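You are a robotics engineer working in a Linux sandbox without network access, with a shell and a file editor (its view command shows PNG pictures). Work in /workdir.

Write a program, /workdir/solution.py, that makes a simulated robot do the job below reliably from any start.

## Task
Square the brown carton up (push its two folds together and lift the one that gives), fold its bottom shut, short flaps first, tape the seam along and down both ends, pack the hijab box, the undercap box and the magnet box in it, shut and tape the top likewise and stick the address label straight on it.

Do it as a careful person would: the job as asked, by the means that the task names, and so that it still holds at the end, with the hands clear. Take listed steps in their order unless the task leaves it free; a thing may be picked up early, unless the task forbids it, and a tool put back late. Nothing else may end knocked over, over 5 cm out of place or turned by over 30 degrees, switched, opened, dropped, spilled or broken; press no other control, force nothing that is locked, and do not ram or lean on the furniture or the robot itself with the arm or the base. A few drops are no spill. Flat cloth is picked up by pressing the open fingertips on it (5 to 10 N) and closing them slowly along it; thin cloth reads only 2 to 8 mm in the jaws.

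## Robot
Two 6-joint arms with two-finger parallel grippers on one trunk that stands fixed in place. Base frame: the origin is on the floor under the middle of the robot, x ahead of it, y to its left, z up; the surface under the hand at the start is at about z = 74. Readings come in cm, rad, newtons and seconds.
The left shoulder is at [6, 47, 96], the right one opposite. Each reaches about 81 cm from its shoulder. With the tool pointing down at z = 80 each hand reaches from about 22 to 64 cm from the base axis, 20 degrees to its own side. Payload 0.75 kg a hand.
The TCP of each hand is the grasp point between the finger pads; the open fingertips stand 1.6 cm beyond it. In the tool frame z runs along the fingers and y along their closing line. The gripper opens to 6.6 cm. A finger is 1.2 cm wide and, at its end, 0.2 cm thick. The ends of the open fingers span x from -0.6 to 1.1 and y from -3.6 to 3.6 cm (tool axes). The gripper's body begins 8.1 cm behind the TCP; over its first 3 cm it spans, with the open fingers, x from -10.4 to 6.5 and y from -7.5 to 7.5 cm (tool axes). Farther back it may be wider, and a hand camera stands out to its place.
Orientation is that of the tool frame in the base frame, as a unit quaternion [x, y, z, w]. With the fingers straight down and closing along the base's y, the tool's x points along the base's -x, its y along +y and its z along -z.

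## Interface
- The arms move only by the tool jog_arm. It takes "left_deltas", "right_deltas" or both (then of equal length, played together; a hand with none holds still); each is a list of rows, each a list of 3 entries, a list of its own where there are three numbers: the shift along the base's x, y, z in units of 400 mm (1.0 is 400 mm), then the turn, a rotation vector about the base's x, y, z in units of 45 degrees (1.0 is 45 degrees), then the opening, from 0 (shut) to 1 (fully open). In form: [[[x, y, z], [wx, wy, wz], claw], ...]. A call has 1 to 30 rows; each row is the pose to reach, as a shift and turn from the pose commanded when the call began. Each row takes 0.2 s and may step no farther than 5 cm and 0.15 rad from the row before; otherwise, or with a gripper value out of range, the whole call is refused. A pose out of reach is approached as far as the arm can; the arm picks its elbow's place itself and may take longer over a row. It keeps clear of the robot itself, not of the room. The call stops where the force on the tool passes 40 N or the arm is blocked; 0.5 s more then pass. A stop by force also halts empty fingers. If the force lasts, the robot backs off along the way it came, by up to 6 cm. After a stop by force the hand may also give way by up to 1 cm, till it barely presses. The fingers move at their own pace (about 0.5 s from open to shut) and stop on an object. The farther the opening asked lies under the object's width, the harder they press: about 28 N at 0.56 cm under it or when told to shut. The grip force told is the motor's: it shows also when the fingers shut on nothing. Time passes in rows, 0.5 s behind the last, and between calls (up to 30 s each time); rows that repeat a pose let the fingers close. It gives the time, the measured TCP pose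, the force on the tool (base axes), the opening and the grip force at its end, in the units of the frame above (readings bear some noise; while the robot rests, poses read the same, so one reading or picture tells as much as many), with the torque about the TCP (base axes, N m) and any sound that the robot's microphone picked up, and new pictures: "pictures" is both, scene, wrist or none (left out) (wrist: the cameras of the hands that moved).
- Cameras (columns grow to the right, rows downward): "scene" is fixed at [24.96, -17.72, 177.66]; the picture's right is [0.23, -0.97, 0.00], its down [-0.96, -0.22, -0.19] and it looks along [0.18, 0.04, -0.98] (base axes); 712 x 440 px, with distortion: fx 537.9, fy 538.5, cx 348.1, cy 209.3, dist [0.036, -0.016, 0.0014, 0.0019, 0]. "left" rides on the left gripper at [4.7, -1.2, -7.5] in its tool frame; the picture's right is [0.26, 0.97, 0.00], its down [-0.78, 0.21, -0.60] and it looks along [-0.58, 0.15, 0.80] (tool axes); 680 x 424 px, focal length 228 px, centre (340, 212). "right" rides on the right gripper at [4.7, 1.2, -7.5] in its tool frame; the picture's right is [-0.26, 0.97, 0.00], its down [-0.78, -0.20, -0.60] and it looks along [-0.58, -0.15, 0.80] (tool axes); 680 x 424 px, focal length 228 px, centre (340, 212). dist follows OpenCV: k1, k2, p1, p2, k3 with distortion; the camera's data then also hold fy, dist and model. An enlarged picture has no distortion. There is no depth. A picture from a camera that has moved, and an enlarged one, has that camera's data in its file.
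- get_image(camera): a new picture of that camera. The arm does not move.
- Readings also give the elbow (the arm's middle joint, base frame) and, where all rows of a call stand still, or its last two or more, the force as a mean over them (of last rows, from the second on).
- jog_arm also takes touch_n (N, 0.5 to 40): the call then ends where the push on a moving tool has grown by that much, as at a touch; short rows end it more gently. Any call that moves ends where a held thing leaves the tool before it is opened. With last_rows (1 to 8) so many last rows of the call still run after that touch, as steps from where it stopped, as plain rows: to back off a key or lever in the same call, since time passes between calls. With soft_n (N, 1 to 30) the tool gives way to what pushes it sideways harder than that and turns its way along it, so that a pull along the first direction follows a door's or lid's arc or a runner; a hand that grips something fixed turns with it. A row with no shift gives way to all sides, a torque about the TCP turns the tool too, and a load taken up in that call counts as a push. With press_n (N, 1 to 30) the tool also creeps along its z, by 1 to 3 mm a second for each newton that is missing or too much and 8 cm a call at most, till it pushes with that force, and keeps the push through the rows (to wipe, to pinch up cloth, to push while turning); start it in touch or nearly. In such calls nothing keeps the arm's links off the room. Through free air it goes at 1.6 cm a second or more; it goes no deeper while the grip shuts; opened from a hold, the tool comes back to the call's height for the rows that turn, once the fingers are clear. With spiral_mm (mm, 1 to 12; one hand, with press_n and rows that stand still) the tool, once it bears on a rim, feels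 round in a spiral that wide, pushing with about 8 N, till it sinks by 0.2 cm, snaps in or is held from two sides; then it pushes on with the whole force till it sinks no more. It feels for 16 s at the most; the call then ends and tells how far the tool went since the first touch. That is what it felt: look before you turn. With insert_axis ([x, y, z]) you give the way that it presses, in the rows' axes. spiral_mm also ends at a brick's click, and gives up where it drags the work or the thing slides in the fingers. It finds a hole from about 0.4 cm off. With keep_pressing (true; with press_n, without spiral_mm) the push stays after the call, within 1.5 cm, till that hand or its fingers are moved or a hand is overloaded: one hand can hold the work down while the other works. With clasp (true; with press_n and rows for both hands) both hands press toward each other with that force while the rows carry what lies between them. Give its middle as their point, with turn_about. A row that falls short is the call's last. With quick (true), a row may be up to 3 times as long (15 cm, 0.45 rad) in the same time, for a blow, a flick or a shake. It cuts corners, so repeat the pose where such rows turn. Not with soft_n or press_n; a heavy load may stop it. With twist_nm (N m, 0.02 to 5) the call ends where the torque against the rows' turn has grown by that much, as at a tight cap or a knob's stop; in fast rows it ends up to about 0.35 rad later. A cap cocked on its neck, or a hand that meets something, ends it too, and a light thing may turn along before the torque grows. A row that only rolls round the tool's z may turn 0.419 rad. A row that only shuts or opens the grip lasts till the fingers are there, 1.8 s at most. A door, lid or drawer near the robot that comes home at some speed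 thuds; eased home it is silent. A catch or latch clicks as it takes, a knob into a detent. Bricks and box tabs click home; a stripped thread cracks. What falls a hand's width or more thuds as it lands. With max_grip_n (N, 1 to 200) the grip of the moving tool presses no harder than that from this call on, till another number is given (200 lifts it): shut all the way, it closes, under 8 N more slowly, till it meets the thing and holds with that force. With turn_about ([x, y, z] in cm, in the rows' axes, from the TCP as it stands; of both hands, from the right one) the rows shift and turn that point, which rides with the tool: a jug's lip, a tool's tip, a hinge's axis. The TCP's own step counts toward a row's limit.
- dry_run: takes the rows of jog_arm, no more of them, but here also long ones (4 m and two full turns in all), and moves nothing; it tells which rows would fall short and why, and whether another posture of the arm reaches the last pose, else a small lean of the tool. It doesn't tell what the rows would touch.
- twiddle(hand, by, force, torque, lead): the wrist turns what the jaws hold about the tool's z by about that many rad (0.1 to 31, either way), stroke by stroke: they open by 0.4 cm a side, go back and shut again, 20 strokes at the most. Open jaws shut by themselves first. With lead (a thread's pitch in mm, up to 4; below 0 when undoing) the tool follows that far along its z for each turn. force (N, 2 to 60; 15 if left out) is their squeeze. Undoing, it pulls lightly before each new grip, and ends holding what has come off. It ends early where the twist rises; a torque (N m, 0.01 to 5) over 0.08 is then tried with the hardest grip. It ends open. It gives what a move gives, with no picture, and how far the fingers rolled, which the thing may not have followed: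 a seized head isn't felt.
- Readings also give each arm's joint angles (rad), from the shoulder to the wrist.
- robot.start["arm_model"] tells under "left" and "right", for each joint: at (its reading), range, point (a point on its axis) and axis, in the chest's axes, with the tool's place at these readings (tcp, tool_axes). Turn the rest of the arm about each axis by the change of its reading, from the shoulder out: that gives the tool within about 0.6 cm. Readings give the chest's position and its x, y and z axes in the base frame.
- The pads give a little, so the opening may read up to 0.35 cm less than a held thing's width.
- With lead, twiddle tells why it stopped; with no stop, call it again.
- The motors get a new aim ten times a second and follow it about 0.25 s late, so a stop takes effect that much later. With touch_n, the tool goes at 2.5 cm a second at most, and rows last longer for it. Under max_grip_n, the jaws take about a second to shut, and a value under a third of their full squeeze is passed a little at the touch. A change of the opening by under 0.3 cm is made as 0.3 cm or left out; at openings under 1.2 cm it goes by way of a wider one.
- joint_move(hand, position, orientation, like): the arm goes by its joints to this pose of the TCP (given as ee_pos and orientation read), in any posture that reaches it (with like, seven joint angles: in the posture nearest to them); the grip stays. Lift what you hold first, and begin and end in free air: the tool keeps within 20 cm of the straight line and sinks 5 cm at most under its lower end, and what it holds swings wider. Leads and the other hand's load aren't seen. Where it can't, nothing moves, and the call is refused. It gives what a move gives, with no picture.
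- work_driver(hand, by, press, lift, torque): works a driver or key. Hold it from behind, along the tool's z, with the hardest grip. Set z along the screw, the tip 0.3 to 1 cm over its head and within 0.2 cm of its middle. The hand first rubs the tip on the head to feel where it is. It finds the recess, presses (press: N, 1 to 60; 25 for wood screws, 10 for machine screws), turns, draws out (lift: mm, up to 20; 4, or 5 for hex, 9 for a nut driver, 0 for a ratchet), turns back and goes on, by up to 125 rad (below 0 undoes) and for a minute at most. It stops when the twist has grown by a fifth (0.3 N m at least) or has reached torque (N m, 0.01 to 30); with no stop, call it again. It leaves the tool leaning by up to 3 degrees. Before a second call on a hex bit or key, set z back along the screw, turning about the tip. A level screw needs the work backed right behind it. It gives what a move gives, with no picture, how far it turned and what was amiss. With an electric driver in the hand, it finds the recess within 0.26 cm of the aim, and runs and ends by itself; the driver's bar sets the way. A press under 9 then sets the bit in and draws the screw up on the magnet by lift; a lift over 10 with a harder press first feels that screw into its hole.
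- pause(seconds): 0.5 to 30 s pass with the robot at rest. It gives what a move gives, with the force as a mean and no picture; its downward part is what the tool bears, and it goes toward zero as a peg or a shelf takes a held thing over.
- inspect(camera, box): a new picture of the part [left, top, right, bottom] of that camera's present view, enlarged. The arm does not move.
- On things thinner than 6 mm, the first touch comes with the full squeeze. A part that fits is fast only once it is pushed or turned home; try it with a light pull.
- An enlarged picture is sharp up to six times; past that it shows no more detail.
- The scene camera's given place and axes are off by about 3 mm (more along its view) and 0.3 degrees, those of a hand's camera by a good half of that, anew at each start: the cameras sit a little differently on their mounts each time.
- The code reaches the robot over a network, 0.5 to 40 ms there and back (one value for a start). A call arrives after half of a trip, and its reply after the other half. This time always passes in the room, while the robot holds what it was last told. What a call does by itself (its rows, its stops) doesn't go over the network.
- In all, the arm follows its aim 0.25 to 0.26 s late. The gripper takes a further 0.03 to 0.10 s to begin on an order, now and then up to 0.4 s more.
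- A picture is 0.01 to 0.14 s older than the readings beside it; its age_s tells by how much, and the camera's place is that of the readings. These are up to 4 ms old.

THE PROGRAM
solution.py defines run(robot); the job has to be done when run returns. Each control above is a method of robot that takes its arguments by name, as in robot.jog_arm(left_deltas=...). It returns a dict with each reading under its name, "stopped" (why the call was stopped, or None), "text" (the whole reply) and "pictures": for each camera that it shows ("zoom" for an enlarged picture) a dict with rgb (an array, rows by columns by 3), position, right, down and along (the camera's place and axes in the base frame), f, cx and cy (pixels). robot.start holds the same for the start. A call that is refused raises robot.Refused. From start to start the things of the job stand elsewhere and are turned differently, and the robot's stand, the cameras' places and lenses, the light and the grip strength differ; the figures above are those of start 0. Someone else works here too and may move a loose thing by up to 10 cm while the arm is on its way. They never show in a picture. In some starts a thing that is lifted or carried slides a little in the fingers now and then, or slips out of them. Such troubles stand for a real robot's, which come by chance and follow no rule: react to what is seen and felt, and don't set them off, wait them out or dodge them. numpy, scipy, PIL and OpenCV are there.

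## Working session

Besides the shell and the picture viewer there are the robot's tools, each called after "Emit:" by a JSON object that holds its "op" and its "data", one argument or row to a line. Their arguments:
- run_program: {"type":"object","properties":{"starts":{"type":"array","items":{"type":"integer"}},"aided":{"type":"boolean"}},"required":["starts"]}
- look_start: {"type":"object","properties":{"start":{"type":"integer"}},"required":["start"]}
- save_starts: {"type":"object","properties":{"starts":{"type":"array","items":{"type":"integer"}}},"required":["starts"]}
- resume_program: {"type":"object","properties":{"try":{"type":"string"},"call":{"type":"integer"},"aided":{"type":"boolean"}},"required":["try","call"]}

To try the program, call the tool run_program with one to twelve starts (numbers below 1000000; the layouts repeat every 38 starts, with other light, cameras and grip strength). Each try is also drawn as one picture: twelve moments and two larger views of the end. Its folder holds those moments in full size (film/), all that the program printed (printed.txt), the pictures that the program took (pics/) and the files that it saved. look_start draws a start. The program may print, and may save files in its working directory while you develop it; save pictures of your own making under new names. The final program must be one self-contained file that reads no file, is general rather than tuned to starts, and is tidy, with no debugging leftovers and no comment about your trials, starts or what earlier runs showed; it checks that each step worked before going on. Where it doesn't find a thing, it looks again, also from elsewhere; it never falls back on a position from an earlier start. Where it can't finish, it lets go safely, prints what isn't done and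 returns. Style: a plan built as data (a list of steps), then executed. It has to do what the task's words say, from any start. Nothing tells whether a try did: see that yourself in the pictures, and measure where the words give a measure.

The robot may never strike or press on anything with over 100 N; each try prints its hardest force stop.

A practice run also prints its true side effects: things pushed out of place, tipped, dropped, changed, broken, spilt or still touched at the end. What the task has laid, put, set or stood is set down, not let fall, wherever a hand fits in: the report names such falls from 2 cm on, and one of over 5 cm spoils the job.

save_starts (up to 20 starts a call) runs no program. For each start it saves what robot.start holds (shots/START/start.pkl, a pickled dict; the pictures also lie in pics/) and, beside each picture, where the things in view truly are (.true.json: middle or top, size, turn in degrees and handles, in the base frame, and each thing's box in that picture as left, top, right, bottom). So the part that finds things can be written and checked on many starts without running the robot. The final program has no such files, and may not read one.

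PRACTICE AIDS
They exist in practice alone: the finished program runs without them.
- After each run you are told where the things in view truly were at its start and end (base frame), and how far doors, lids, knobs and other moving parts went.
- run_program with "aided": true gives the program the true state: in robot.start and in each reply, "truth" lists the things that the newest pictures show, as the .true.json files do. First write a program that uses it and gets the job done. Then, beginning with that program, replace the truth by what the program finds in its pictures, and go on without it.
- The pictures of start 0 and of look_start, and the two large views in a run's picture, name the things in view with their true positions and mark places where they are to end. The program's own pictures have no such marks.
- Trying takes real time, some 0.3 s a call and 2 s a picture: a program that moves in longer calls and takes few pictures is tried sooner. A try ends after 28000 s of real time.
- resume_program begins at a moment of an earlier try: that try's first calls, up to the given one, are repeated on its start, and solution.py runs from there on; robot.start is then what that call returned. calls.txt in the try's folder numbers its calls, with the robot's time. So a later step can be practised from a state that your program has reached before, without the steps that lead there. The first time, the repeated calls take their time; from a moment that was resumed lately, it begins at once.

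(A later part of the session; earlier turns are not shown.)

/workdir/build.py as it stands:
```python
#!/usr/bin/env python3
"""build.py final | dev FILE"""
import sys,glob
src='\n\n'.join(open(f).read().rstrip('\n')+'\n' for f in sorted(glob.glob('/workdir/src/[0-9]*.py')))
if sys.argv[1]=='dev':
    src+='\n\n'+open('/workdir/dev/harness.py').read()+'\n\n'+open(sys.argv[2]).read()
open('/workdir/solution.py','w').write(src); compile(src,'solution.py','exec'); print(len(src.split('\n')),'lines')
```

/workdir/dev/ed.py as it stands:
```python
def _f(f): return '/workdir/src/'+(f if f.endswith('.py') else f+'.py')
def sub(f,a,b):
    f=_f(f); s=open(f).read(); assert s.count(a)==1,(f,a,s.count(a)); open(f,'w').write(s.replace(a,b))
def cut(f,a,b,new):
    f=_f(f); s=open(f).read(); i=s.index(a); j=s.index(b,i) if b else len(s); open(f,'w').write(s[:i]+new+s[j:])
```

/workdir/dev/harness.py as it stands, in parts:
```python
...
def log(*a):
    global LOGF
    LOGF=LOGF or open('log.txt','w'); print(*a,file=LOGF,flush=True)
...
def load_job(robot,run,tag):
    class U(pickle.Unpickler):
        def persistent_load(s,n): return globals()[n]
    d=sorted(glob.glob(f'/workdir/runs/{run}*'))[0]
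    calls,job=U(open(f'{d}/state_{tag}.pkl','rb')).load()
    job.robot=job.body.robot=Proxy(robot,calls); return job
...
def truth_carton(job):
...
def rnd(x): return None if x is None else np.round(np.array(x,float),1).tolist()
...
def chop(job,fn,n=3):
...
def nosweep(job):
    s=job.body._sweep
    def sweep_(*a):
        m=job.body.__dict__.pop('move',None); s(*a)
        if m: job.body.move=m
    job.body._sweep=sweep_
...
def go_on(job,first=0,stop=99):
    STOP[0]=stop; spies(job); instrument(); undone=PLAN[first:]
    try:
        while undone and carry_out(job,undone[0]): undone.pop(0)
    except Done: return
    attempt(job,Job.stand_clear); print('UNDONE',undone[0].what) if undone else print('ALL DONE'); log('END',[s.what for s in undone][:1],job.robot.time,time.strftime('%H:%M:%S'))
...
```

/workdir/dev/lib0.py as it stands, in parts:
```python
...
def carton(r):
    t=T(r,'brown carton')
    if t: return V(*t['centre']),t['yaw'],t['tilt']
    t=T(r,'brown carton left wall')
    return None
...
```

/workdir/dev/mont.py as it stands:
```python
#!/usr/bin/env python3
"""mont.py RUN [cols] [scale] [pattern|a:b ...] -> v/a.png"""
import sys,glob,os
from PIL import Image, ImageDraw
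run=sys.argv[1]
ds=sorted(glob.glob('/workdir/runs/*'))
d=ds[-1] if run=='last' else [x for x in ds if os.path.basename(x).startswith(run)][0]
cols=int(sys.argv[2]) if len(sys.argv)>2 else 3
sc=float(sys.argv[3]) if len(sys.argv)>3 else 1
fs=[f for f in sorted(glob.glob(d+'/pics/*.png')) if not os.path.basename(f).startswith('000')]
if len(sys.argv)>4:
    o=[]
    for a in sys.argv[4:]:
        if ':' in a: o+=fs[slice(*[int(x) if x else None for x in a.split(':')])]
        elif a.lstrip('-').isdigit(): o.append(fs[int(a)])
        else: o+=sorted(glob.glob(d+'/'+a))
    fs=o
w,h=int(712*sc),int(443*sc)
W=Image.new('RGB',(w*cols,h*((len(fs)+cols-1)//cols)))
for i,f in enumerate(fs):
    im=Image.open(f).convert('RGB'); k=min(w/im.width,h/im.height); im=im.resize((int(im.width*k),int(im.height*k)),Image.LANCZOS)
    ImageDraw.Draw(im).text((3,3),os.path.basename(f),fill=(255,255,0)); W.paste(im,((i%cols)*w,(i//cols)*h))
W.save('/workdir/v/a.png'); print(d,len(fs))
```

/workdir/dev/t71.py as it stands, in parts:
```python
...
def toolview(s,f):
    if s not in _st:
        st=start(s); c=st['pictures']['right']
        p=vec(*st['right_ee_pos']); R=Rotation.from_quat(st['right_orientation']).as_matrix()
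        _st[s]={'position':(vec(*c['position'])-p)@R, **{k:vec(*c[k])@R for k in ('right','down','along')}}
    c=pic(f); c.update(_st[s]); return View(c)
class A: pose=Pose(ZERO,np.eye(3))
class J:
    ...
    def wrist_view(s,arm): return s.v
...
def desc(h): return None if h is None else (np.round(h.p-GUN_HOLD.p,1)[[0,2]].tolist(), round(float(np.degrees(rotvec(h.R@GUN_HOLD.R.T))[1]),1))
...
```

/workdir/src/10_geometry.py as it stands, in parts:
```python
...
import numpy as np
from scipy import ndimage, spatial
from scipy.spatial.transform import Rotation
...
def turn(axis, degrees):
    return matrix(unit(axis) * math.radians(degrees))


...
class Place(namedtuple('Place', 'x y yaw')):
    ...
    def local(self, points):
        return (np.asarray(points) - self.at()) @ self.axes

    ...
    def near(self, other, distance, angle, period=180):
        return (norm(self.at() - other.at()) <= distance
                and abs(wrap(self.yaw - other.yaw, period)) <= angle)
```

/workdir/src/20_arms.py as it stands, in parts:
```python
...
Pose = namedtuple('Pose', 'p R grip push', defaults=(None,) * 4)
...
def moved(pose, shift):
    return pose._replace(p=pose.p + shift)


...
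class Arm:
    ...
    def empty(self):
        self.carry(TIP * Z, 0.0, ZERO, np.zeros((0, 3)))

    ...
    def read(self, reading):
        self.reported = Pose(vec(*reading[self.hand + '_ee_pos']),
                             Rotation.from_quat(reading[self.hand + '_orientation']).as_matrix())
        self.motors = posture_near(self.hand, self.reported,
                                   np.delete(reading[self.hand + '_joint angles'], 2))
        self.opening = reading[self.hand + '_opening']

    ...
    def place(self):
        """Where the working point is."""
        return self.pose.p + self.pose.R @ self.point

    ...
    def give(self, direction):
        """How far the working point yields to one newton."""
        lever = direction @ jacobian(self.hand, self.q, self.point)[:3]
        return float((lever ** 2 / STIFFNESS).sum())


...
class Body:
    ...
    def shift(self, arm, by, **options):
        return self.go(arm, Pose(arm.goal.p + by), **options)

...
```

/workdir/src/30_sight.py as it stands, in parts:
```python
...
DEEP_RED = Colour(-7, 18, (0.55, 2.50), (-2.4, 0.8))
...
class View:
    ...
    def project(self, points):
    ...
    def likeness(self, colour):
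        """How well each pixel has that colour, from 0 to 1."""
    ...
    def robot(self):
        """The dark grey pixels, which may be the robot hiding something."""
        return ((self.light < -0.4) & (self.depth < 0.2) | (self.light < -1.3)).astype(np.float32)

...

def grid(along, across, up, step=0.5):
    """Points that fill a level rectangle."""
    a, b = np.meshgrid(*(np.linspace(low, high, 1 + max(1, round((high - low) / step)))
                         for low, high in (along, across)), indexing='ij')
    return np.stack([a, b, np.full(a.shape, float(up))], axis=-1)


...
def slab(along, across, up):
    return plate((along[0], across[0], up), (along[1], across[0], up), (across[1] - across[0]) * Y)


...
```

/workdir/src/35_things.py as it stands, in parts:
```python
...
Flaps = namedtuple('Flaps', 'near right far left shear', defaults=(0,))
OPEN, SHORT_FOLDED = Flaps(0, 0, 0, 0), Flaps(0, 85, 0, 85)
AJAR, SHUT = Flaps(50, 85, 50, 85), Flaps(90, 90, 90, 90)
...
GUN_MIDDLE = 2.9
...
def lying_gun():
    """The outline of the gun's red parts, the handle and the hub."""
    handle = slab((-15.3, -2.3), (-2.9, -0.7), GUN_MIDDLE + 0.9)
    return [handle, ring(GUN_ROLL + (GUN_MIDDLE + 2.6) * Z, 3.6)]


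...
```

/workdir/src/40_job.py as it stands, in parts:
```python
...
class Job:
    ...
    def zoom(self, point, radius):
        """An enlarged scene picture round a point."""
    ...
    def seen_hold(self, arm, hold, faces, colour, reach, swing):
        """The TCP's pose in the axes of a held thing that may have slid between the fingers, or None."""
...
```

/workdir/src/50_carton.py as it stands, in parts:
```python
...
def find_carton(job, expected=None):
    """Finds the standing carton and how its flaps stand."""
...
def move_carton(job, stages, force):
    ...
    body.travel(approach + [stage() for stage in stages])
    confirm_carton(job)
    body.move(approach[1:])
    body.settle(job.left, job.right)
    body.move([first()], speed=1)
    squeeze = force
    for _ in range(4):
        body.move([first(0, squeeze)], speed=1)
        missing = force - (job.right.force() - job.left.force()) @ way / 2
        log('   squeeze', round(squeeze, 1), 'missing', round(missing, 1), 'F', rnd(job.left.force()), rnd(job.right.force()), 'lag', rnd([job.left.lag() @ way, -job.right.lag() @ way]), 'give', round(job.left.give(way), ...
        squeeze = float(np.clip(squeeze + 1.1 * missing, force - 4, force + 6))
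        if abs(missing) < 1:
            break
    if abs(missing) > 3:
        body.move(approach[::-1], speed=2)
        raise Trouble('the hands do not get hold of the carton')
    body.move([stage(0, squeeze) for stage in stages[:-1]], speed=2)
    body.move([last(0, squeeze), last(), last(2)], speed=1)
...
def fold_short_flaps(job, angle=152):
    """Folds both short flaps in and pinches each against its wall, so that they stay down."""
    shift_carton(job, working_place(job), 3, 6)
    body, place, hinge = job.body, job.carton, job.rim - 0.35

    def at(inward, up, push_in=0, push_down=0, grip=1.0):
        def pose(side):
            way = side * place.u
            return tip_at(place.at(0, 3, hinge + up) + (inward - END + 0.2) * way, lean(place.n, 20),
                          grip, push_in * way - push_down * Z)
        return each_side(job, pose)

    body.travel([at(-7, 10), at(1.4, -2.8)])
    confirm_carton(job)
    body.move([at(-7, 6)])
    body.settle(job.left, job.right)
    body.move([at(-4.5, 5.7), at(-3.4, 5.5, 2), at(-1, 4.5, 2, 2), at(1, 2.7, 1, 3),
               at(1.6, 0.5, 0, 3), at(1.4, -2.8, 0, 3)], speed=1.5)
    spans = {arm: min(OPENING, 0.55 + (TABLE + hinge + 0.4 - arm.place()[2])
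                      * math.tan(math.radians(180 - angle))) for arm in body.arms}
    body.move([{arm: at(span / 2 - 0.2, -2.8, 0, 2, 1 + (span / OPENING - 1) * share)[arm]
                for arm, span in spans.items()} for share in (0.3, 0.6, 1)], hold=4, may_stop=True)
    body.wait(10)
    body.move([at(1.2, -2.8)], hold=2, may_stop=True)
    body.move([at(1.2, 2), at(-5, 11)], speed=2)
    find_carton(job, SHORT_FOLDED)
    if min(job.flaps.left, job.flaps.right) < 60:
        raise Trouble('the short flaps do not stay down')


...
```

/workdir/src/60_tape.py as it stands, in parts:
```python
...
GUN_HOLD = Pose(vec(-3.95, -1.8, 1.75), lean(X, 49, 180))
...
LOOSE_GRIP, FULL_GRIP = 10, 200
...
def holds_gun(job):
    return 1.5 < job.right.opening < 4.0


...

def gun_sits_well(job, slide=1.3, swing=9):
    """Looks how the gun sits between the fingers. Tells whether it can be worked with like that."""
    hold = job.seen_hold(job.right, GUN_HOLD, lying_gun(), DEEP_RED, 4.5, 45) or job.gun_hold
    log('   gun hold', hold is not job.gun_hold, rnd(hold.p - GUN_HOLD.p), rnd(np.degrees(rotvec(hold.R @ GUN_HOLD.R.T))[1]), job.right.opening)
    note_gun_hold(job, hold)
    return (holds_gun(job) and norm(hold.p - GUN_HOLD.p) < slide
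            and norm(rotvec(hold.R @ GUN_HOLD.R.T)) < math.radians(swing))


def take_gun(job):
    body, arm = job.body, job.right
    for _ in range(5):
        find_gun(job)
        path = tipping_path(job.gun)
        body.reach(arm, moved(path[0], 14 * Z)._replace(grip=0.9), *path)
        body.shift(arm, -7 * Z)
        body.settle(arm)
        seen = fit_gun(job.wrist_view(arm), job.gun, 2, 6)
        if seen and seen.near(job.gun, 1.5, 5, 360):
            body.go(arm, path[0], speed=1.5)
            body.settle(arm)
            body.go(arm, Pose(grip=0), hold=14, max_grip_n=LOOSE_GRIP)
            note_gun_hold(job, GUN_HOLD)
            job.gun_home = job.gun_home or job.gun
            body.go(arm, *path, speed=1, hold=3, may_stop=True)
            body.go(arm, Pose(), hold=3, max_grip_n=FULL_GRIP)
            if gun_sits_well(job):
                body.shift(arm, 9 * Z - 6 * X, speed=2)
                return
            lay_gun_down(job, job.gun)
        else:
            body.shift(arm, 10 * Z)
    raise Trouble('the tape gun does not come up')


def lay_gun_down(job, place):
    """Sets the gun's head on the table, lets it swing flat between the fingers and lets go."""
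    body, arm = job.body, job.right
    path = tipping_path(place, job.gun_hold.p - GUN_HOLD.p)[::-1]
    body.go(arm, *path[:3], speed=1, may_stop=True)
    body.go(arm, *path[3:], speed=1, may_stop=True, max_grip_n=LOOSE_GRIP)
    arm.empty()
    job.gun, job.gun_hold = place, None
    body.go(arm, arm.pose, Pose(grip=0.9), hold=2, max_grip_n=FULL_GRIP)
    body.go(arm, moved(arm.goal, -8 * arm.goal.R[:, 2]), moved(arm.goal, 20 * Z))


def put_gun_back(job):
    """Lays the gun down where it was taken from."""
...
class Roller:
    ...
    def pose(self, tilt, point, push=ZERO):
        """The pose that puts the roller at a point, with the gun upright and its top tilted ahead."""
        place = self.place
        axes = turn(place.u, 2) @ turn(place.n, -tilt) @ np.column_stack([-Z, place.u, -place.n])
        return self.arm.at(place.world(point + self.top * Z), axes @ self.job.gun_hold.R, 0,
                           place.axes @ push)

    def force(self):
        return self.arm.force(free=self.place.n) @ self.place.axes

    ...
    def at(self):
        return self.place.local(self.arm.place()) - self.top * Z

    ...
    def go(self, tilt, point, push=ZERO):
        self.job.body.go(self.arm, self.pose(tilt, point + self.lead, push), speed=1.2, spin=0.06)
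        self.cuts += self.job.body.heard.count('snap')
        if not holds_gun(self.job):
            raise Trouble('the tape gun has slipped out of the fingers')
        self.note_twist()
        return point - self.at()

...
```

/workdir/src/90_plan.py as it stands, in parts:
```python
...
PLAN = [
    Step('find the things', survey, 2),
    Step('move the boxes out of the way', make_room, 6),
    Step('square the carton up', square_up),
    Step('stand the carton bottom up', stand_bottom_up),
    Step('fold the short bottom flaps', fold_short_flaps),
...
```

View /workdir/v/a.png

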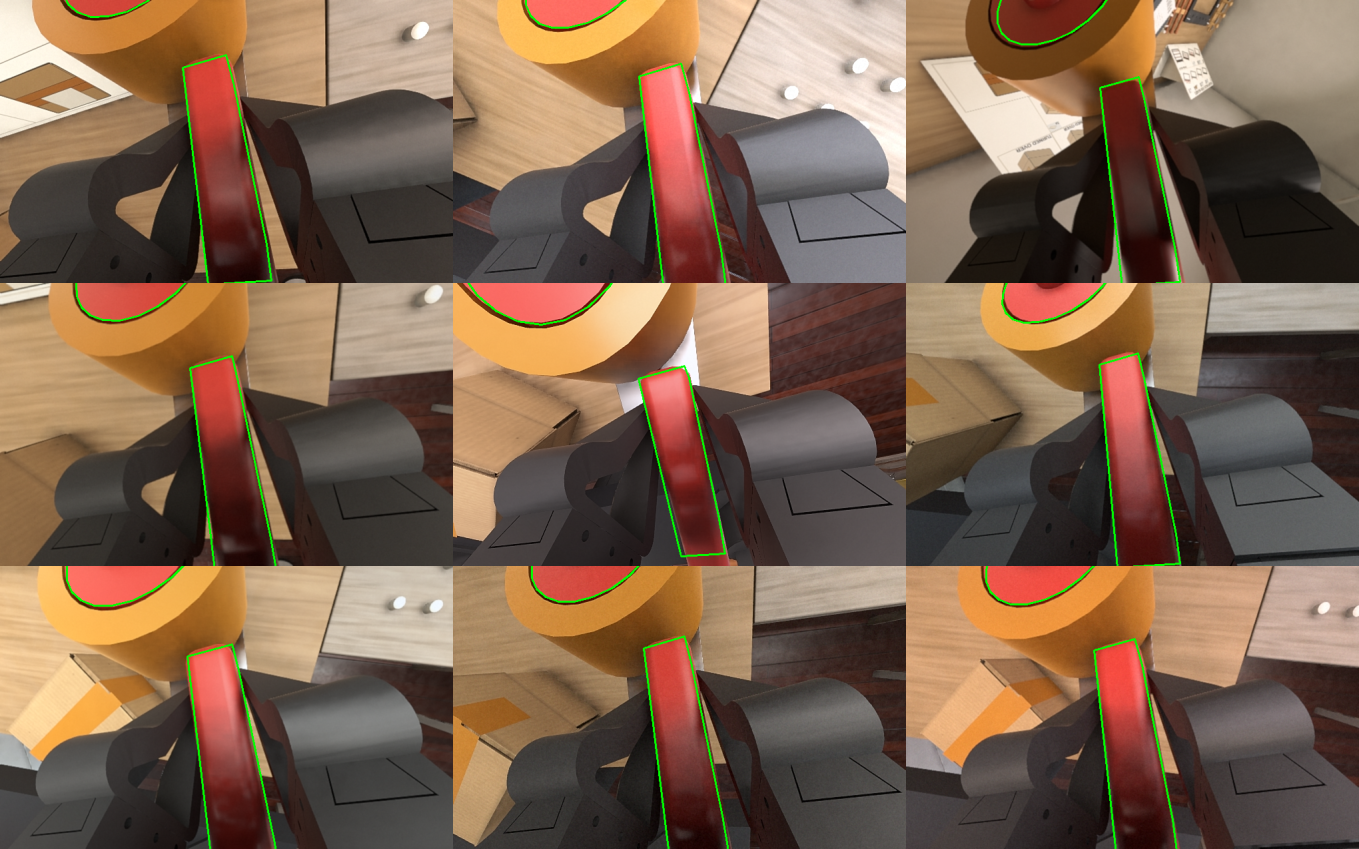

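```bash
cd /workdir/dev; python - <<'E'
from ed import *
sub('10_geometry','from scipy import ndimage, spatial','from scipy import ndimage, optimize, spatial')
sub('30_sight','''def grid(along, across, up, step=0.5):''','''def fit_solids(view, colour, solids, guesses):
    """The numbers for which convex solids cover most of a colour and least else, and how well they do.

    solids gives the corners of each solid for some numbers. The search begins at the best guesses.
    """
    wrong = 0.5 - ndimage.grey_closing(view.likeness(colour)[::2, ::2], size=(9, 9))

    def covered(numbers):
        mask = np.zeros(wrong.shape, np.uint8)
        for corners in solids(numbers):
            pixels = np.clip(8 * view.project(corners), -1e5, 1e5).astype(np.int32)
            cv2.fillConvexPoly(mask, cv2.convexHull(pixels), 1, shift=4)
        return wrong[mask > 0]

    def cost(numbers):
        return float(covered(numbers).sum())

    steps = np.vstack([np.zeros(len(guesses[0])), np.eye(len(guesses[0])) / 2])
    best = min((optimize.minimize(cost, guess, method='Nelder-Mead',
                                  options={'initial_simplex': guess + steps, 'xatol': 0.03, 'fatol': 10})
                for guess in sorted(guesses, key=cost)[:3]), key=lambda result: result.fun)
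    return best.x, -best.fun / wrong.size


def grid(along, across, up, step=0.5):''')
sub('30_sight','''    def covered(numbers):
        mask''','''    def cost(numbers):
        mask''')
sub('30_sight','''        return wrong[mask > 0]

    def cost(numbers):
        return float(covered(numbers).sum())
''','''        return float(wrong[mask > 0].sum())
''')
sub('60_tape','''def gun_sits_well(job, slide=1.3, swing=9):
    """Looks how the gun sits between the fingers. Tells whether it can be worked with like that."""
    hold = job.seen_hold(job.right, GUN_HOLD, lying_gun(), DEEP_RED, 4.5, 45) or job.gun_hold
''','''def seen_gun_hold(view, pose):
    """The TCP's pose in the axes of the gun, which may have slid and swung between the fingers, or None."""
    handle = np.vstack([slab((-10, -1.8), (-2.85, -0.75), GUN_MIDDLE + up) for up in (-1.3, 1.3)])

    def hold(numbers):
        along, up, swing = numbers
        return Pose(GUN_HOLD.p + (along, 0, up), turn(Y, 10 * swing) @ GUN_HOLD.R)

    def solids(numbers):
        p, R = hold(numbers)[:2]
        return [pose.p + (corners - p) @ R @ pose.R.T for corners in (handle, lying_gun()[1])]

    guesses = np.array(list(itertools.product(range(-4, 3), (-1, 0, 1), np.arange(-1.5, 4.6, 0.75))))
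    numbers, score = fit_solids(view, DEEP_RED, solids, guesses)
    return hold(numbers) if score > 0.008 else None


def gun_sits_well(job, slide=1.3, swing=9):
    """Looks how the gun sits between the fingers. Tells whether it can be worked with like that."""
    hold = seen_gun_hold(job.wrist_view(job.right), job.right.pose) or job.gun_hold
''')
E
cat > t73.py <<'E'
exec(open('/workdir/dev/t71.py').read().split("if __name__")[0])
fs=fit_solids; last=[0]
def fit_solids(*a):
    r=fs(*a); last[0]=r[1]; return r
import collections
rows=collections.defaultdict(list)
for s,f in pics:
    h=seen_gun_hold(toolview(s,f),A.pose); d=desc(h)
    rows[f.split('/')[3]].append(f"{f.split('/')[-1][:3]}:"+(f"{d[0][0]},{d[0][1]},{d[1]:.0f}" if d else 'None')+f"/{last[0]*1000:.0f}")
for k,v in rows.items(): print(k,' '.join(v[:9]))
E
python t73.py
```

```text
120_start4 501:0.7,0.1,39/65 513:0.2,0.7,41/48 559:0.2,-0.2,29/46
121_start4 502:0.8,0.1,40/67 514:0.1,0.8,46/50 554:0.6,-0.2,31/61
122_start1 234:0.6,0.6,40/70 247:0.3,0.9,45/63 344:-0.3,-0.2,0/31
122_start2 255:1.1,0.3,36/75 268:0.9,0.5,40/64 311:0.5,0.3,30/53 515:1.0,0.5,38/75 527:0.8,0.6,41/64 567:0.8,0.3,30/58
122_start3 290:1.4,-0.5,26/71 302:0.8,0.1,22/43 346:0.9,-0.0,16/57
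122_start4 219:0.8,-0.1,39/67 232:-0.0,1.0,53/57 272:0.9,-0.2,31/67 474:1.0,-0.2,29/66 486:0.3,0.6,40/49 526:0.9,-0.3,30/67
123_start1 243:0.7,0.5,36/67 256:0.4,0.9,40/60
124_start1 244:0.6,0.5,38/68 257:0.4,0.8,41/62 327:0.3,-0.1,39/53
125_start1 244:0.7,0.5,35/66 257:0.5,0.8,39/59 277:0.6,0.4,34/51
128_start1 244:1.0,0.3,27/63 256:0.9,0.4,28/61
129_start1 244:0.2,0.4,39/63 267:0.6,0.4,46/64 279:0.1,1.3,56/68 342:0.2,0.5,40/62
131_start3 243:0.9,-0.1,32/69 264:0.8,-0.0,33/69 285:0.6,0.0,35/65 307:0.8,0.1,34/70 328:0.9,-0.0,32/68 349:-0.5,6.0,30/11 354:0.8,-0.0,33/69 363:-0.7,3.7,10/19 368:0.6,-0.0,36/69
131_start6 306:-0.2,0.5,46/62 318:-0.6,1.0,53/44 347:-0.1,0.5,50/71 389:-0.1,0.6,47/64 401:-0.2,0.5,43/46 442:-0.2,0.2,34/45 473:-0.2,0.5,46/61 485:-0.5,1.0,52/42 523:-0.3,0.5,39/49
131_start7 254:0.7,0.2,34/64 277:0.6,0.2,35/66 301:0.7,0.3,34/67 317:0.5,0.5,36/66 338:0.6,0.3,36/68 365:0.7,0.5,36/69 380:-10.9,4.1,100/21 385:0.7,0.5,37/70 405:0.8,0.5,37/73
132_start3 251:0.7,-0.2,23/56 264:0.9,0.0,25/59 276:1.2,0.3,16/52
133_start3 252:0.8,-0.5,28/59 265:0.7,-0.3,37/71 277:0.4,0.0,28/53 290:0.9,0.4,35/68 303:0.6,0.4,30/59 315:0.6,1.0,33/57 328:1.1,0.8,38/73 340:0.2,-0.4,35/54 353:0.8,0.1,33/68
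134_start7 263:-0.2,0.2,49/59 266:0.1,-0.5,23/42 281:0.5,0.1,46/79 284:0.7,-0.2,33/64 299:-0.3,0.0,54/70 302:-0.1,-0.1,30/44 317:0.2,0.3,43/61 320:0.4,-0.5,18/44 334:-0.5,-0.2,47/51
135_start1 244:0.5,0.2,42/76 257:0.1,0.9,50/64 334:0.1,-0.2,20/44
136_start7 262:0.4,0.6,42/69 264:0.5,-0.0,13/47 266:0.1,0.1,-0/49 269:0.1,0.1,-1/48 271:0.1,0.1,-1/48 273:0.1,0.1,-1/47 275:0.4,0.5,39/64 285:0.5,0.1,42/71 287:0.4,-0.1,16/48
138_start7 280:0.2,-0.0,1/51 291:0.1,-0.0,2/36 372:0.0,-0.1,2/51
139_start3 277:0.7,0.5,-4/55 288:0.5,0.7,-2/46 330:0.1,0.1,-5/51
139_start7 282:0.2,0.0,2/52 293:0.2,-0.0,2/37 338:-0.0,-0.1,1/51 377:0.1,-0.0,2/53 387:0.2,-0.1,1/38 434:0.0,-0.1,1/51 652:0.3,0.1,2/54 662:0.4,0.0,2/40 708:0.3,-0.2,-2/52
139_start8 255:0.2,0.1,1/54 266:0.3,-0.0,0/35 306:0.1,-0.0,-0/53 599:0.3,0.1,1/54 609:0.3,0.1,2/38 646:0.2,-0.0,-0/53
143_start7 290:0.2,0.0,2/53 301:0.3,-0.1,1/37 372:0.1,-0.1,-1/53
144_start7 293:0.2,0.0,2/52 304:0.2,0.0,2/36 397:-0.5,-0.3,1/44
145_start7 293:0.3,-0.1,1/54 304:0.3,-0.0,1/38 373:0.1,-0.0,0/53
146_start0 281:0.5,0.2,-1/55 292:0.3,0.2,-3/24 297:0.4,0.3,0/55 320:0.4,0.2,-0/55 331:0.2,0.2,-4/24 336:0.4,0.2,0/55 359:0.5,0.3,-0/55 369:0.3,0.4,-5/25 413:0.2,0.1,-0/54
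146_start2 309:0.3,-0.1,0/50 320:0.4,-0.1,0/35 360:0.1,-0.0,2/51 594:0.4,-0.0,1/50 604:0.3,0.1,2/40 642:0.2,0.0,3/51
146_start4 253:1.1,-0.5,-2/52 264:0.9,-0.3,-0/50 303:0.8,-0.1,-4/54 626:1.1,-0.5,-1/54 636:1.0,-0.4,0/47 676:0.9,-0.5,0/54
146_start6 281:-0.3,-0.6,1/47 300:-0.2,-0.6,0/51 319:-0.3,-0.6,1/53 338:-0.1,-0.6,-0/54 351:-0.7,8.2,35/23 357:-0.1,-0.5,1/54 378:1.2,-0.3,-3/38 396:1.2,-0.0,-5/38 415:1.1,-0.0,-5/38
146_start9 299:-0.3,2.2,4/35 305:-0.1,-0.4,0/55
```

```bash
cd /workdir; ./lg 146_start9 190 | sed -n '/^>> 6/,$p' | head -40; sed -n '244,256p' runs/146_start9/calls.txt | cut -c1-220; ls runs/146_start9/pics | tail -24 | grep png | tr '\n' ' '; python dev/mont.py 146_start9 3 0.6 'pics/28[0-9]*.png' 'pics/29[0-9]*.png' 'pics/30[0-9]*.png'
```

```text
>> 6 tape the bottom call 222 t=436
   stand ([37.8 -5.8 -56.5] (54 90 50 90 0)) TRUE [37.5 -5.6 -55] {fbf: 53 rbf: 90 rw: 89 bbf: 53} (86.6 90)
   confirm [0.2 0.1 0] 0 0.57 0.57
   squeeze 5 missing 1 F [-1.2 1.1 -1.1] [3 -5.7 -0.7] lag [0 0.3] give 0.06 0.42
   squeeze 6.1 missing -0.3 F [-1.9 2.3 -0.5] [3.4 -6.8 -0.6] lag [-0 0.3] give 0.06 0.42
   stand ([37.3 -15.5 -47.9] (54 90 50 90 0)) TRUE [36.7 -15.3 -47] {fbf: 53 rbf: 90 bbf: 53 lbf: 91 lw: 87} (86.6 90)
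   grip 8.6 2.22
   !! call 250 stopped in row 22 (right hand): the held thing left the tool 
   grip 0 0
   gun hold False [0 0 0] 0 0
   gun_sits_well False TRUE droop 27 centre [0.2 -10.5 -10.3] handle [-6.8 -15.9 -13.8]
   grip 0.1 0
   grip 0 5.93
   grip 8.6 2.26
   grip 22 2.18
   gun hold True [-5.7 0 0.4] -48.9 2.18
   gun_sits_well False TRUE droop 0 centre [0.4 0.2 2.8] handle [-8.9 -1.7 2.8]
   grip 11.3 2.18
   grip 0.3 5.89
   !! call 275  heard: thud
XX call 287 Trouble(the tape gun is not to be seen) find:1166 < find_gun:1278 < take_gun:1891 < tape_seam:2154
   stand ([37.3 -15.5 -48.4] (50 90 50 85 0)) TRUE [36.7 -15.3 -47] {fbf: 53 rbf: 90 bbf: 53 lbf: 91 lw: 87} (86.6 90)
XX call 302 Trouble(the tape gun is not to be seen) find:1166 < find_gun:1278 < take_gun:1891 < tape_seam:2154
   stand ([37.3 -15.5 -48.1] (50 90 50 85 0)) TRUE [36.7 -15.3 -47] {fbf: 53 rbf: 90 bbf: 53 lbf: 91 lw: 87} (86.6 90)
XX call 317 Trouble(the tape gun is not to be seen) find:1166 < find_gun:1278 < take_gun:1891 < tape_seam:2154
   stand ([37.3 -15.5 -48.1] (50 90 50 85 0)) TRUE [36.7 -15.3 -47] {fbf: 53 rbf: 90 bbf: 53 lbf: 91 lw: 87} (86.6 90)
XX call 332 Trouble(the tape gun is not to be seen) find:1166 < find_gun:1278 < take_gun:1891 < tape_seam:2154
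END [tape the bottom] 684.1
244 487.2 s jog_arm
245 487.9 s jog_arm
246 487.9 s get_image
247 490.0 s jog_arm
248 490.7 s jog_arm
249 494.3 s jog_arm
250 499.7 s jog_arm
251 501.0 s jog_arm
252 501.1 s get_image
253 504.1 s jog_arm
254 507.1 s jog_arm
255 508.8 s jog_arm
256 510.5 s jog_arm
334_right.png 337_right.png 342_zoom.png 344_scene.png 347_right.png 350_right.png 353_right.png 357_zoom.png 359_scene.png 362_right.png 365_right.png 368_right.png /workdir/runs/146_start9 4
```

View /workdir/v/a.png

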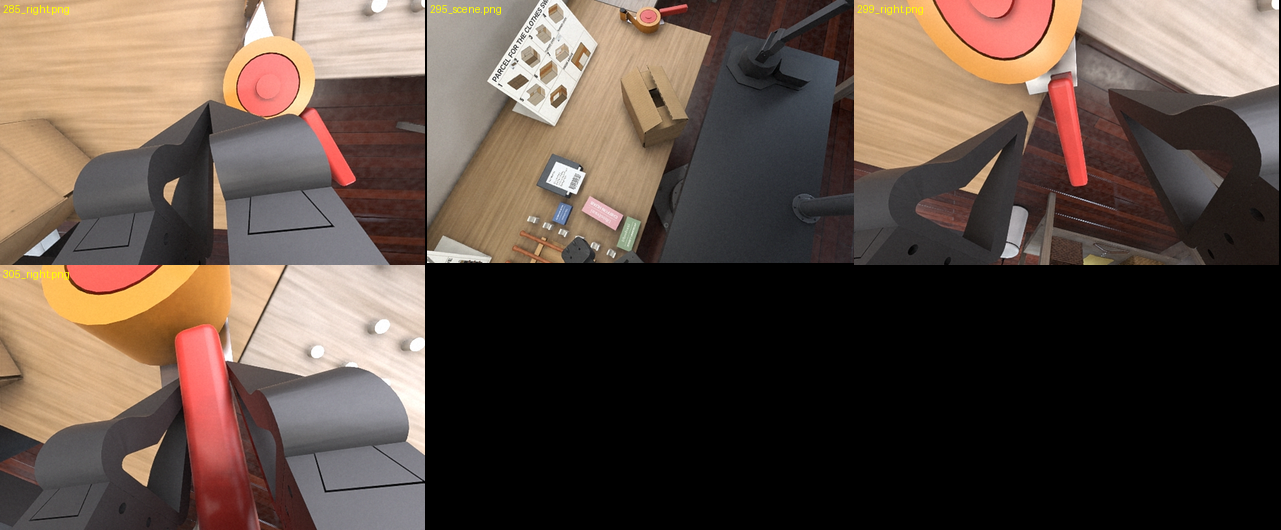

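```bash
cd /workdir/dev; python - <<'E'
from ed import *
sub('60_tape','''                body.shift(arm, 9 * Z - 6 * X, speed=2)
                return
            lay_gun_down(job, job.gun)
        else:''','''                body.shift(arm, 9 * Z - 6 * X, speed=2)
                return
            if not holds_gun(job):
                leave_gun(job)
            elif job.gun.near(job.gun_home, 3, 15, 360):
                lay_gun_down(job, job.gun)
            else:
                body.shift(arm, 5 * Z, speed=1.5)
                put_gun_back(job)
        else:''')
sub('60_tape','''    arm.empty()
    job.gun, job.gun_hold = place, None
    body.go(arm, arm.pose, Pose(grip=0.9), hold=2, max_grip_n=FULL_GRIP)
    body.go(arm, moved(arm.goal, -8 * arm.goal.R[:, 2]), moved(arm.goal, 20 * Z))
''','''    job.gun = place
    leave_gun(job)


def leave_gun(job):
    body, arm = job.body, job.right
    arm.empty()
    job.gun_hold = None
    body.go(arm, arm.pose, Pose(grip=0.9), hold=2, max_grip_n=FULL_GRIP)
    body.go(arm, moved(arm.goal, -8 * arm.goal.R[:, 2]), moved(arm.goal, 20 * Z))
''')
E
cd ..; ./lg 146_start5 190 | sed -n '/^>> 4/,$p' | head -30; ./lg 146_start0 190 | sed -n '/^>> 14/,/^>> 16/p' | head -40;  ./lg 146_start4 190 | sed -n '/^>> 14/,/^>> 16/p' | head -40
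```

```text
>> 4 fold the short bottom flaps call 168 t=318
   stand ([36.5 -5.8 -50.3] (0 0 0 0 8)) TRUE [35.7 -4.9 -49] {fbf: 1 rw: 81 lw: 81} (86.6 90)
   confirm [0.1 0.1 0] 0 0.43 0.43
   !! call 175 stopped in row 3 (right hand): the held thing left the tool 
   stand ([36.3 -6.1 -52.8] (0 90 0 85 0)) TRUE [36 -5.9 -50] {fbf: -1 rbf: 99 rw: 87 ftf: 1 lw: 87} (86.6 90)
>> 5 fold the long bottom flaps call 185 t=385
   stand ([36.4 -6.1 -52.6] (0 90 0 85 0)) TRUE [36 -5.9 -50] {fbf: -1 rbf: 99 rw: 87 ftf: 1 lw: 87} (86.6 90)
   confirm [0.4 0.5 0] 3 0.6 0.61
   stand ([43.5 -2.8 -25.7] (6 90 48 84 0)) TRUE [42.9 -2.9 -23] {fbf: 7 lbf: 94 lw: 87 bbf: 47 rbf: 92} (86.6 90)
XX call 205 Trouble(the long flaps do not fold down) fold_long_flaps:1818
   stand ([43.5 -2.7 -25.4] (6 90 48 84 0)) TRUE [42.9 -2.9 -23] {fbf: 7 lbf: 94 lw: 87 bbf: 47} (86.6 90)
XX call 206 Trouble(the right arm cannot reach that) travel:524 < move_carton:1641 < carry_carton:1664 < shift_carton:1700 < fold_long_flaps:1812
   stand ([43.4 -2.9 -26.1] (6 90 48 84 0)) TRUE [42.9 -2.9 -23] {fbf: 7 lbf: 94 lw: 87 bbf: 47} (86.6 90)
XX call 207 Trouble(the right arm cannot reach that) travel:524 < move_carton:1641 < carry_carton:1664 < shift_carton:1700 < fold_long_flaps:1812
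   stand ([43.6 -2.8 -25.5] (6 90 48 84 0)) TRUE [42.9 -2.9 -23] {fbf: 7 lw: 87 lbf: 94 bbf: 47} (86.6 90)
XX call 208 Trouble(the right arm cannot reach that) travel:524 < move_carton:1641 < carry_carton:1664 < shift_carton:1700 < fold_long_flaps:1812
END [fold the long bottom flaps] 439.3
>> 14 fold the short top flaps call 591 t=1152
   stand ([37.3 -5.7 -46.5] (-42 0 -42 0 0)) TRUE [37.4 -5.6 -48] {btf: -42 bw: 92} (79.2 90)
   confirm [0.2 -0 0] 1 0.53 0.53
   !! call 599 stopped in row 12 (left hand): the force on the tool passed its limit at 47 N 
XX call 599 Trouble(the arm stopped (stopped in row 12 (left hand): the force on the tool passed its limit at 47 N)) move:436 < fold_short_flaps:1737
   stand ([38.1 -6.8 -46.8] (-42 66 -42 48 0)) TRUE [38.2 -6.7 -48] {btf: -42 rtf: 64 bw: 92} (79.2 90)
   confirm [0.1 0.2 0] 0 0.6 0.6
   !! call 613 stopped in row 4 (left hand): the held thing left the tool 
   stand ([38.5 -7 -46.3] (-42 90 12 85 0)) TRUE [38.7 -6.8 -48] {btf: -42 rtf: 90 bw: 92} (79.2 90)
>> 15 fold the long top flaps call 623 t=1209
   stand ([38.4 -7.1 -46.4] (-42 90 12 84 0)) TRUE [38.7 -6.8 -48] {btf: -42 rtf: 90 bw: 92} (79.2 90)
   confirm [-0.1 0.4 0] 0 0.7 0.7
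   stand ([38.4 -12.3 -28.8] (12 85 -42 85 0)) TRUE [38.5 -12.1 -29] {btf: 10 bw: 92 rtf: 89 ltf: 91} (79.2 90)
XX call 644 Trouble(the long flaps do not fold down) fold_long_flaps:1818
   stand ([38.3 -12.3 -29.2] (12 85 -42 85 0)) TRUE [38.5 -12.1 -29] {btf: 10 bw: 92 rtf: 89 ltf: 91} (79.2 90)
   confirm [0 -0 0] 0 0.58 0.59
   squeeze 4 missing 2.3 F [0.7 -0.6 -4.1] [2.3 -3.6 0.9] lag [-0.1 0.1] give 0.09 0.42
   squeeze 6.5 missing 4.3 F [3.9 -6.5 -8.2] [3.3 -6 1.5] lag [-0.1 0.1] give 0.09 0.42
   squeeze 10 missing -4.1 F [-2.2 5.2 -1.9] [4.5 -9.6 3.2] lag [-0.1 0] give 0.09 0.42
   squeeze 5.5 missing 6.6 F [5.3 -9.9 -10.1] [2.6 -5.5 2.9] lag [-0.2 0.1] give 0.09 0.42
   !! call 657 stopped in row 3 (right hand): the held thing left the tool 
XX call 658 Trouble(the hands do not get hold of the carton) move_carton:1656 < shift_carton:1697 < fold_long_flaps:1812
   stand ([38 -12.1 -27.3] (12 90 -42 85 0)) TRUE [38.1 -12 -28] {btf: 10 bw: 92 rtf: 89 ltf: 91} (79.2 90)
   confirm [-0 -0 0] -1 0.57 0.58
   squeeze 4 missing 6.7 F [4.1 -8.5 -10.8] [2.5 -3.3 0.1] lag [-0 0.1] give 0.1 0.42
   squeeze 10 missing -2 F [-1 1.1 -4.2] [5.1 -9.2 3.3] lag [-0.1 -0.1] give 0.1 0.42
   squeeze 7.8 missing 2.8 F [2.4 -5.4 -7.2] [4.4 -7 2.8] lag [-0.1 -0] give 0.1 0.42
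   squeeze 10 missing 0.5 F [1.3 -3.2 -7] [5.3 -9 2.9] lag [-0.2 -0] give 0.1 0.42
   !! call 679 stopped in row 8 (right hand): the held thing left the tool 
   stand ([37.3 -5.9 -48] (6 90 -42 85 0)) TRUE [37.3 -5.7 -49] {btf: 10 rtf: 89 bw: 92 rw: 88} (79.2 90)
   confirm [-0.2 0.1 0] -1 0.61 0.61
   stand ([37.2 -6 -48.2] (54 90 50 85 0)) TRUE [37.3 -5.8 -48] {btf: 53 rtf: 90 bw: 92 rw: 88} (79.2 90)
>> 16 tape the top call 707 t=1366
>> 14 fold the short top flaps call 462 t=930
   stand ([36.2 -4.5 -46.2] (-42 0 -42 0 0)) TRUE [35.9 -4.3 -47] {btf: -42 bw: 92 rw: 88} (79.2 90)
   confirm [0.1 0.1 0] 0 0.5 0.52
   !! call 469 stopped in row 4 (left hand): the held thing left the tool 
   stand ([36.8 -4.4 -45.2] (0 85 18 85 0)) TRUE [36.4 -4.5 -46] {btf: -41 rtf: 88 bw: 92 rw: 88} (79.2 90)
>> 15 fold the long top flaps call 479 t=968
   stand ([36.9 -4.4 -45.1] (0 90 18 85 0)) TRUE [36.4 -4.5 -46] {btf: -41 rtf: 88 bw: 92 rw: 88} (79.2 90)
   confirm [-0.1 0.1 0] -1 0.66 0.67
   stand ([35.3 -10.6 -31] (-42 85 -48 85 0)) TRUE [34.9 -10.6 -32] {btf: -41 bw: 92 rtf: 88 rw: 88 ltf: 90} (79.2 90)
XX call 497 Trouble(the long flaps do not fold down) fold_long_flaps:1818
   stand ([35.3 -10.6 -31.3] (-42 85 -48 85 0)) TRUE [34.9 -10.6 -32] {btf: -41 bw: 92 rtf: 88 rw: 88 ltf: 90} (79.2 90)
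   confirm [-0.1 0.1 0] -1 0.6 0.61
   squeeze 4 missing 3.1 F [1.6 -2.6 -5.9] [2.9 -3.9 -0.1] lag [0.1 0.5] give 0.1 0.37
   squeeze 7.5 missing -5.6 F [-4.4 9.6 1.6] [3.8 -7.9 2.2] lag [0 0.4] give 0.1 0.37
   squeeze 1.3 missing 7.7 F [4.2 -8.9 -6.9] [1.2 -2.2 0.5] lag [-0.1 0.6] give 0.1 0.37
   squeeze 9.7 missing -4.9 F [-2.8 6.2 -2.1] [5 -9.7 2.1] lag [-0 0.4] give 0.1 0.37
   !! call 510 stopped in row 4 (right hand): the held thing left the tool 
XX call 511 Trouble(the hands do not get hold of the carton) move_carton:1656 < shift_carton:1697 < fold_long_flaps:1812
   stand ([34.8 -10.6 -30.4] (-42 85 -42 85 0)) TRUE [34.4 -10.5 -32] {btf: -41 bw: 92 rtf: 88 rw: 88 ltf: 90} (79.2 90)
   confirm [-0.2 0.2 0] -2 0.58 0.58
   squeeze 4 missing -2.7 F [-3.5 7.3 1.1] [2.4 -4.8 1] lag [0.1 0.4] give 0.11 0.37
   squeeze 1 missing 2.7 F [-0.1 0.2 -2.4] [1.3 -1.9 0.4] lag [0 0.5] give 0.11 0.37
   squeeze 4 missing 1.8 F [0.5 -1.1 -6] [2.6 -5 1] lag [-0 0.6] give 0.11 0.37
   squeeze 6 missing -2.2 F [-2.2 4.4 -2.7] [3.6 -6.6 1.3] lag [-0 0.5] give 0.11 0.37
   !! call 532 stopped in row 6 (right hand): the held thing left the tool 
   stand ([37.4 -4.2 -48.7] (-42 90 -42 85 0)) TRUE [36.9 -4.1 -50] {btf: -41 rtf: 88 bw: 92 rw: 88} (79.2 90)
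   confirm [0 -0 0] 0 0.65 0.64
   stand ([36.9 -4.7 -50.4] (50 84 50 85 0)) TRUE [36.6 -4.5 -50] {btf: 52 rtf: 89 bw: 92 rw: 88} (79.2 90)
>> 16 tape the top call 560 t=1122
```

```bash
cd /workdir/dev; python - <<'E'
from ed import *
sub('50_carton','find_carton(job, SHORT_FOLDED)','find_carton(job, job.flaps._replace(right=85, left=85, shear=0))')
sub('50_carton','''        missing = force - (job.right.force() - job.left.force()) @ way / 2
''','''        # The softer an arm is, the better it tells the force.
        missing = force - np.average([-job.left.force() @ way, job.right.force() @ way],
                                     weights=[arm.give(way) ** 2 for arm in body.arms])
''')
E
cd ..; grep -n "SHORT_FOLDED" src/*; sed -n 1,147p dev/harness.py | cut -c1-220
```

```text
src/35_things.py:25:OPEN, SHORT_FOLDED = Flaps(0, 0, 0, 0), Flaps(0, 85, 0, 85)
import pickle,time,json,sys,traceback,os,glob
np.set_printoptions(precision=2, suppress=True, linewidth=160)
LOGF=None
def log(*a):
    global LOGF
    LOGF=LOGF or open('log.txt','w'); print(*a,file=LOGF,flush=True)
class Proxy:
    def __init__(s,robot,calls=0): s._r=robot; s.start=robot.start; s.Refused=robot.Refused; s.calls=calls; s.truth={}; s.time=robot.start.get('time',0); s._note(robot.start)
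    def _note(s,r):
        if r.get('truth'):
            s.newest=r['truth']
            for t in r['truth']: s.truth[t['name']]=dict(t,call=s.calls)
        s.time=r.get('time',s.time)
    def __getattr__(s,name):
        f=getattr(s._r,name)
        def call(**k):
            s.calls+=1; r=f(**k); s._note(r)
            x=' | '.join(l for l in r['text'].split('\n') if l and not l.startswith(('time','left_','right_','chest','left joints allow','right joints allow','stop')))
            if k.get('max_grip_n') and 'right_deltas' in k: log('   grip',r['right_gripper_force'],r['right_opening'])
            if name in('jog_arm','joint_move','pause') and (r.get('stopped') or x): log(f'   !! call {s.calls}',r.get('stopped') or '',x[:200])
            return r
        return call
def pack_state(o):
    return o
def save_job(job,tag):
    r=job.robot; job.robot=job.body.robot=None; wm=job.body.__dict__.pop('move',None)
    mod=sys.modules.get(Job.__module__)
    try:
        import io
        class P(pickle.Pickler):
            def persistent_id(s,o):
                if isinstance(o,type) and globals().get(o.__name__) is o and o.__module__==Job.__module__: return o.__name__
                if callable(o) and getattr(o,'__name__',None) and globals().get(o.__name__) is o and getattr(o,'__module__',None)==Job.__module__: return o.__name__
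        with open(f'state_{tag}.pkl','wb') as f: P(f).dump((r.calls,job))
    finally:
        job.robot=job.body.robot=r
        if wm: job.body.move=wm
    log(f'== saved {tag} call {r.calls} t={r.time:.0f}')
def load_job(robot,run,tag):
    class U(pickle.Unpickler):
        def persistent_load(s,n): return globals()[n]
    d=sorted(glob.glob(f'/workdir/runs/{run}*'))[0]
    calls,job=U(open(f'{d}/state_{tag}.pkl','rb')).load()
    job.robot=job.body.robot=Proxy(robot,calls); return job
def tr(job,name):
    return job.robot.truth.get(name)

def truth_carton(job):
    o={t['name'][13:] or 'front wall':t for t in job.robot.newest if t['name'].startswith('brown') and 'centre' in t}
    ang={''.join(w[0] for w in k.split()):round(t['now']) for k,t in o.items() if 'now' in t}
    P=None; f=o.get('front wall')
    if f and f['centre'][2]<75: P=Place(*f['centre'][:2],f['yaw'])
    elif f and job.carton:
        yaw=job.carton.yaw+wrap(f['yaw']-job.carton.yaw,180); c=vec(*f['centre']); n=heading(yaw+90)
        P=Place(*(c+n*7.55*np.sign((job.carton.at()-c)@n))[:2],yaw)
    return P,ang,f and (f['centre'][2],f['tilt'])
def spy(name,show):
    f=globals()[name]
    def g(*a,**k):
        t=time.time(); r=f(*a,**k); log('  ',name,show(r,*a),f'{time.time()-t:.1f}s'); return r
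    g.__name__=name; globals()[name]=g
JOB=[None]
def rnd(x): return None if x is None else np.round(np.array(x,float),1).tolist()
def keep(kind,view,**k):
    job=JOB[0]; os.makedirs('views',exist_ok=True)
    pickle.dump(dict(kind=kind,rgb=view.rgb,eye=view.eye,axes=view.axes,focal=view.focal,centre=view.centre,lens=view.lens,balance=view.balance,truth=job.robot.newest,**k),open(f'views/{job.robot.calls:04d}_{kind}.pkl','
def spies(job):
    JOB[0]=job
    def tc(): P,a,z=truth_carton(job); return f'TRUE {rnd(P)} {a} {z}'
    def flat(r,view,*a): return f'{rnd(r)} TRUE {rnd(truth_carton(job)[0])}'
    def lying(r,view,guess,reach,angles): keep('lying',view,guess=tuple(guess),reach=reach,angles=list(angles),true=rnd(truth_carton(job)[0])); return f'{r and (rnd(r[0]),r[1])} {tc()}'
    def standing(r,view,rim,guess,flaps,reach): keep('standing',view,rim=rim,guess=tuple(guess),flaps=tuple(flaps),reach=reach,true=rnd(truth_carton(job)[0])); return f'{r and (rnd(r[0]),tuple(r[1]))} {tc()}'
    spy('fit_flat_carton',flat); spy('fit_lying_carton',lying); spy('fit_standing_carton',standing)
def steps(job,*fs):
    for f in fs:
        name=getattr(f,'__name__',None) or f.func.__name__
        log('>>',name,f'call {job.robot.calls} t={job.robot.time:.0f}')
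        try: f(job)
        except Exception as e:
            log(traceback.format_exc()[-700:]); print('FAILED',name,repr(e)); save_job(job,'fail'); return False
        save_job(job,f'{job.robot.calls}')
    return True
def watch(job,fn):
    m=job.body.move
    def move(*a,**k):
        r=m(*a,**k); fn(); return r
    job.body.move=move
def wrist_zoom(job,arm,point,px=60):
    v=job.wrist_view(arm); c=v.project(point); b=np.r_[c-(px*1.6,px),c+(px*1.6,px)]; b=np.clip(b,0,np.r_[v.size,v.size])
    job.robot.inspect(camera=arm.hand,box=b.round().astype(int).tolist())
class Done(Exception): pass

def walls(job):
    return {''.join(w[0] for w in (t['name'][13:] or 'f w').split()):(rnd(t['centre']),round(t.get('yaw',0)),round(t.get('tilt',0)),round(t.get('now',0))) for t in job.robot.newest if t['name'].startswith('brown') and 'c
def chop(job,fn,n=3):
    m=job.body.move
    def move(w,**k):
        r=True
        for i in range(0,len(w),n):
            r=m(w[i:i+n],**k); fn()
            if not r: break
        return r
    job.body.move=move
def nosweep(job):
    s=job.body._sweep
    def sweep_(*a):
        m=job.body.__dict__.pop('move',None); s(*a)
        if m: job.body.move=m
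    job.body._sweep=sweep_
def roller_true(job,place,top):
    t=next((t for t in job.robot.newest if t['name']=='red tape gun'),None)
    if not t or not t.get('handles'): return None
    c=vec(*t['centre']); d=unit(c-vec(*t['handles'][0])); n=place.n; w=unit(-n+d*(d@n)); a=turn(w,-10.9)@d; l=np.cross(w,a)
    return rnd(place.local(c+14.2*a-5*l)-top*Z),round(math.degrees(math.asin(a@place.u))),round(math.degrees(math.asin(a@n)))
def trace_roller(job,pics=True):
    g=Roller.go
    def go(s,tilt,point,push=ZERO):
        r=g(s,tilt,point,push); t=''
        if pics:
            job.robot.get_image(camera='scene'); P,ang,_=truth_carton(job); P=P or s.place
            t=f"TRUE {roller_true(job,P,s.top)}"
        log('   go',job.robot.calls,rnd(point),tilt,round(norm(push),1),'at',rnd(s.at()),'lead',rnd(s.lead),'pt',rnd(s.arm.point-(GUN_ROLLER-GUN_HOLD.p)@GUN_HOLD.R),'F',rnd(s.force()),'pry',round(s.twist),t,job.body.hear
        return r
    Roller.go=go
    si=Roller.sight
    def sight(s): p=s.at(); si(s); log('   sight was',rnd(p),'now',rnd(s.at()),'TRUE',roller_true(s.job,truth_carton(s.job)[0] or s.place,s.top))
    Roller.sight=sight
def eye_at(job,arm,eye,target,px=None):
    best=max((best_posture(arm.hand,[p])[1],i,p) for i,top in enumerate((Z,X,-X,Y,-Y,-Z+0.01*X)) for p in [camera_pose(arm.hand,eye,target,top)._replace(grip=1)] if job.room.clearance(outer_points(p))>1.5 and outer_point
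    log('eye',best[:2]); job.body.reach(arm,best[2]); job.body.go(arm,Pose())
    if px: wrist_zoom(job,arm,target,px)
    else: job.wrist_view(arm)
def show_tape(job):
    top=job.rim+.2; P=job.carton
    job.stand_clear(); job.zoom(P.at(0,0,top),10)
    for arm,s in((job.left,-1),(job.right,1)):
        if not len(arm.extent): eye_at(job,arm,P.at(s*24,0,top+8),P.at(s*11.3,0,top-2),90)
    job.stand_clear()

def truth_box(job,box):
    t=next((t for t in job.robot.newest if t['name']==box.name),None)
    return t and (rnd(t['centre']),t['yaw'],t.get('tilt'))
def instrument():
    global attempt, carry_out
    att,co=attempt,carry_out
    def attempt(job,action):
        def logged(job):
```

```bash
cd /workdir; cd dev; python - <<'E'
from ed import *
sub('35_things','OPEN, SHORT_FOLDED = Flaps(0, 0, 0, 0), Flaps(0, 85, 0, 85)\nAJAR, SHUT = Flaps(50, 85, 50, 85), Flaps(90, 90, 90, 90)','OPEN, AJAR, SHUT = Flaps(0, 0, 0, 0), Flaps(50, 85, 50, 85), Flaps(90, 90, 90, 90)')
E
cat > r7.py <<'E'
def run(robot):
    run_,idx,*more=open('/workdir/dev/which.txt').read().split(); idx=int(idx)
    job=load_job(robot,run_,f's{idx}'); n=int(more[0]) if more else 1
    def fn():
        job.zoom(job.carton.at(up=job.rim),17); P,a,_=truth_carton(job); c=job.carton
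        log('   at',job.robot.calls,'L',rnd(c.local(job.left.place())),'push',rnd(job.left.goal.push@c.axes),'R',rnd(c.local(job.right.place())),'push',rnd(job.right.goal.push@c.axes),rnd(P),a)
    chop(job,fn,n); nosweep(job)
    PLAN[idx]=PLAN[idx]._replace(tries=1)
    go_on(job,idx,idx+1)
E
cd ..; python build.py dev dev/r7.py; echo 146_start5 5 > dev/which.txt
```

```text
2941 lines
```

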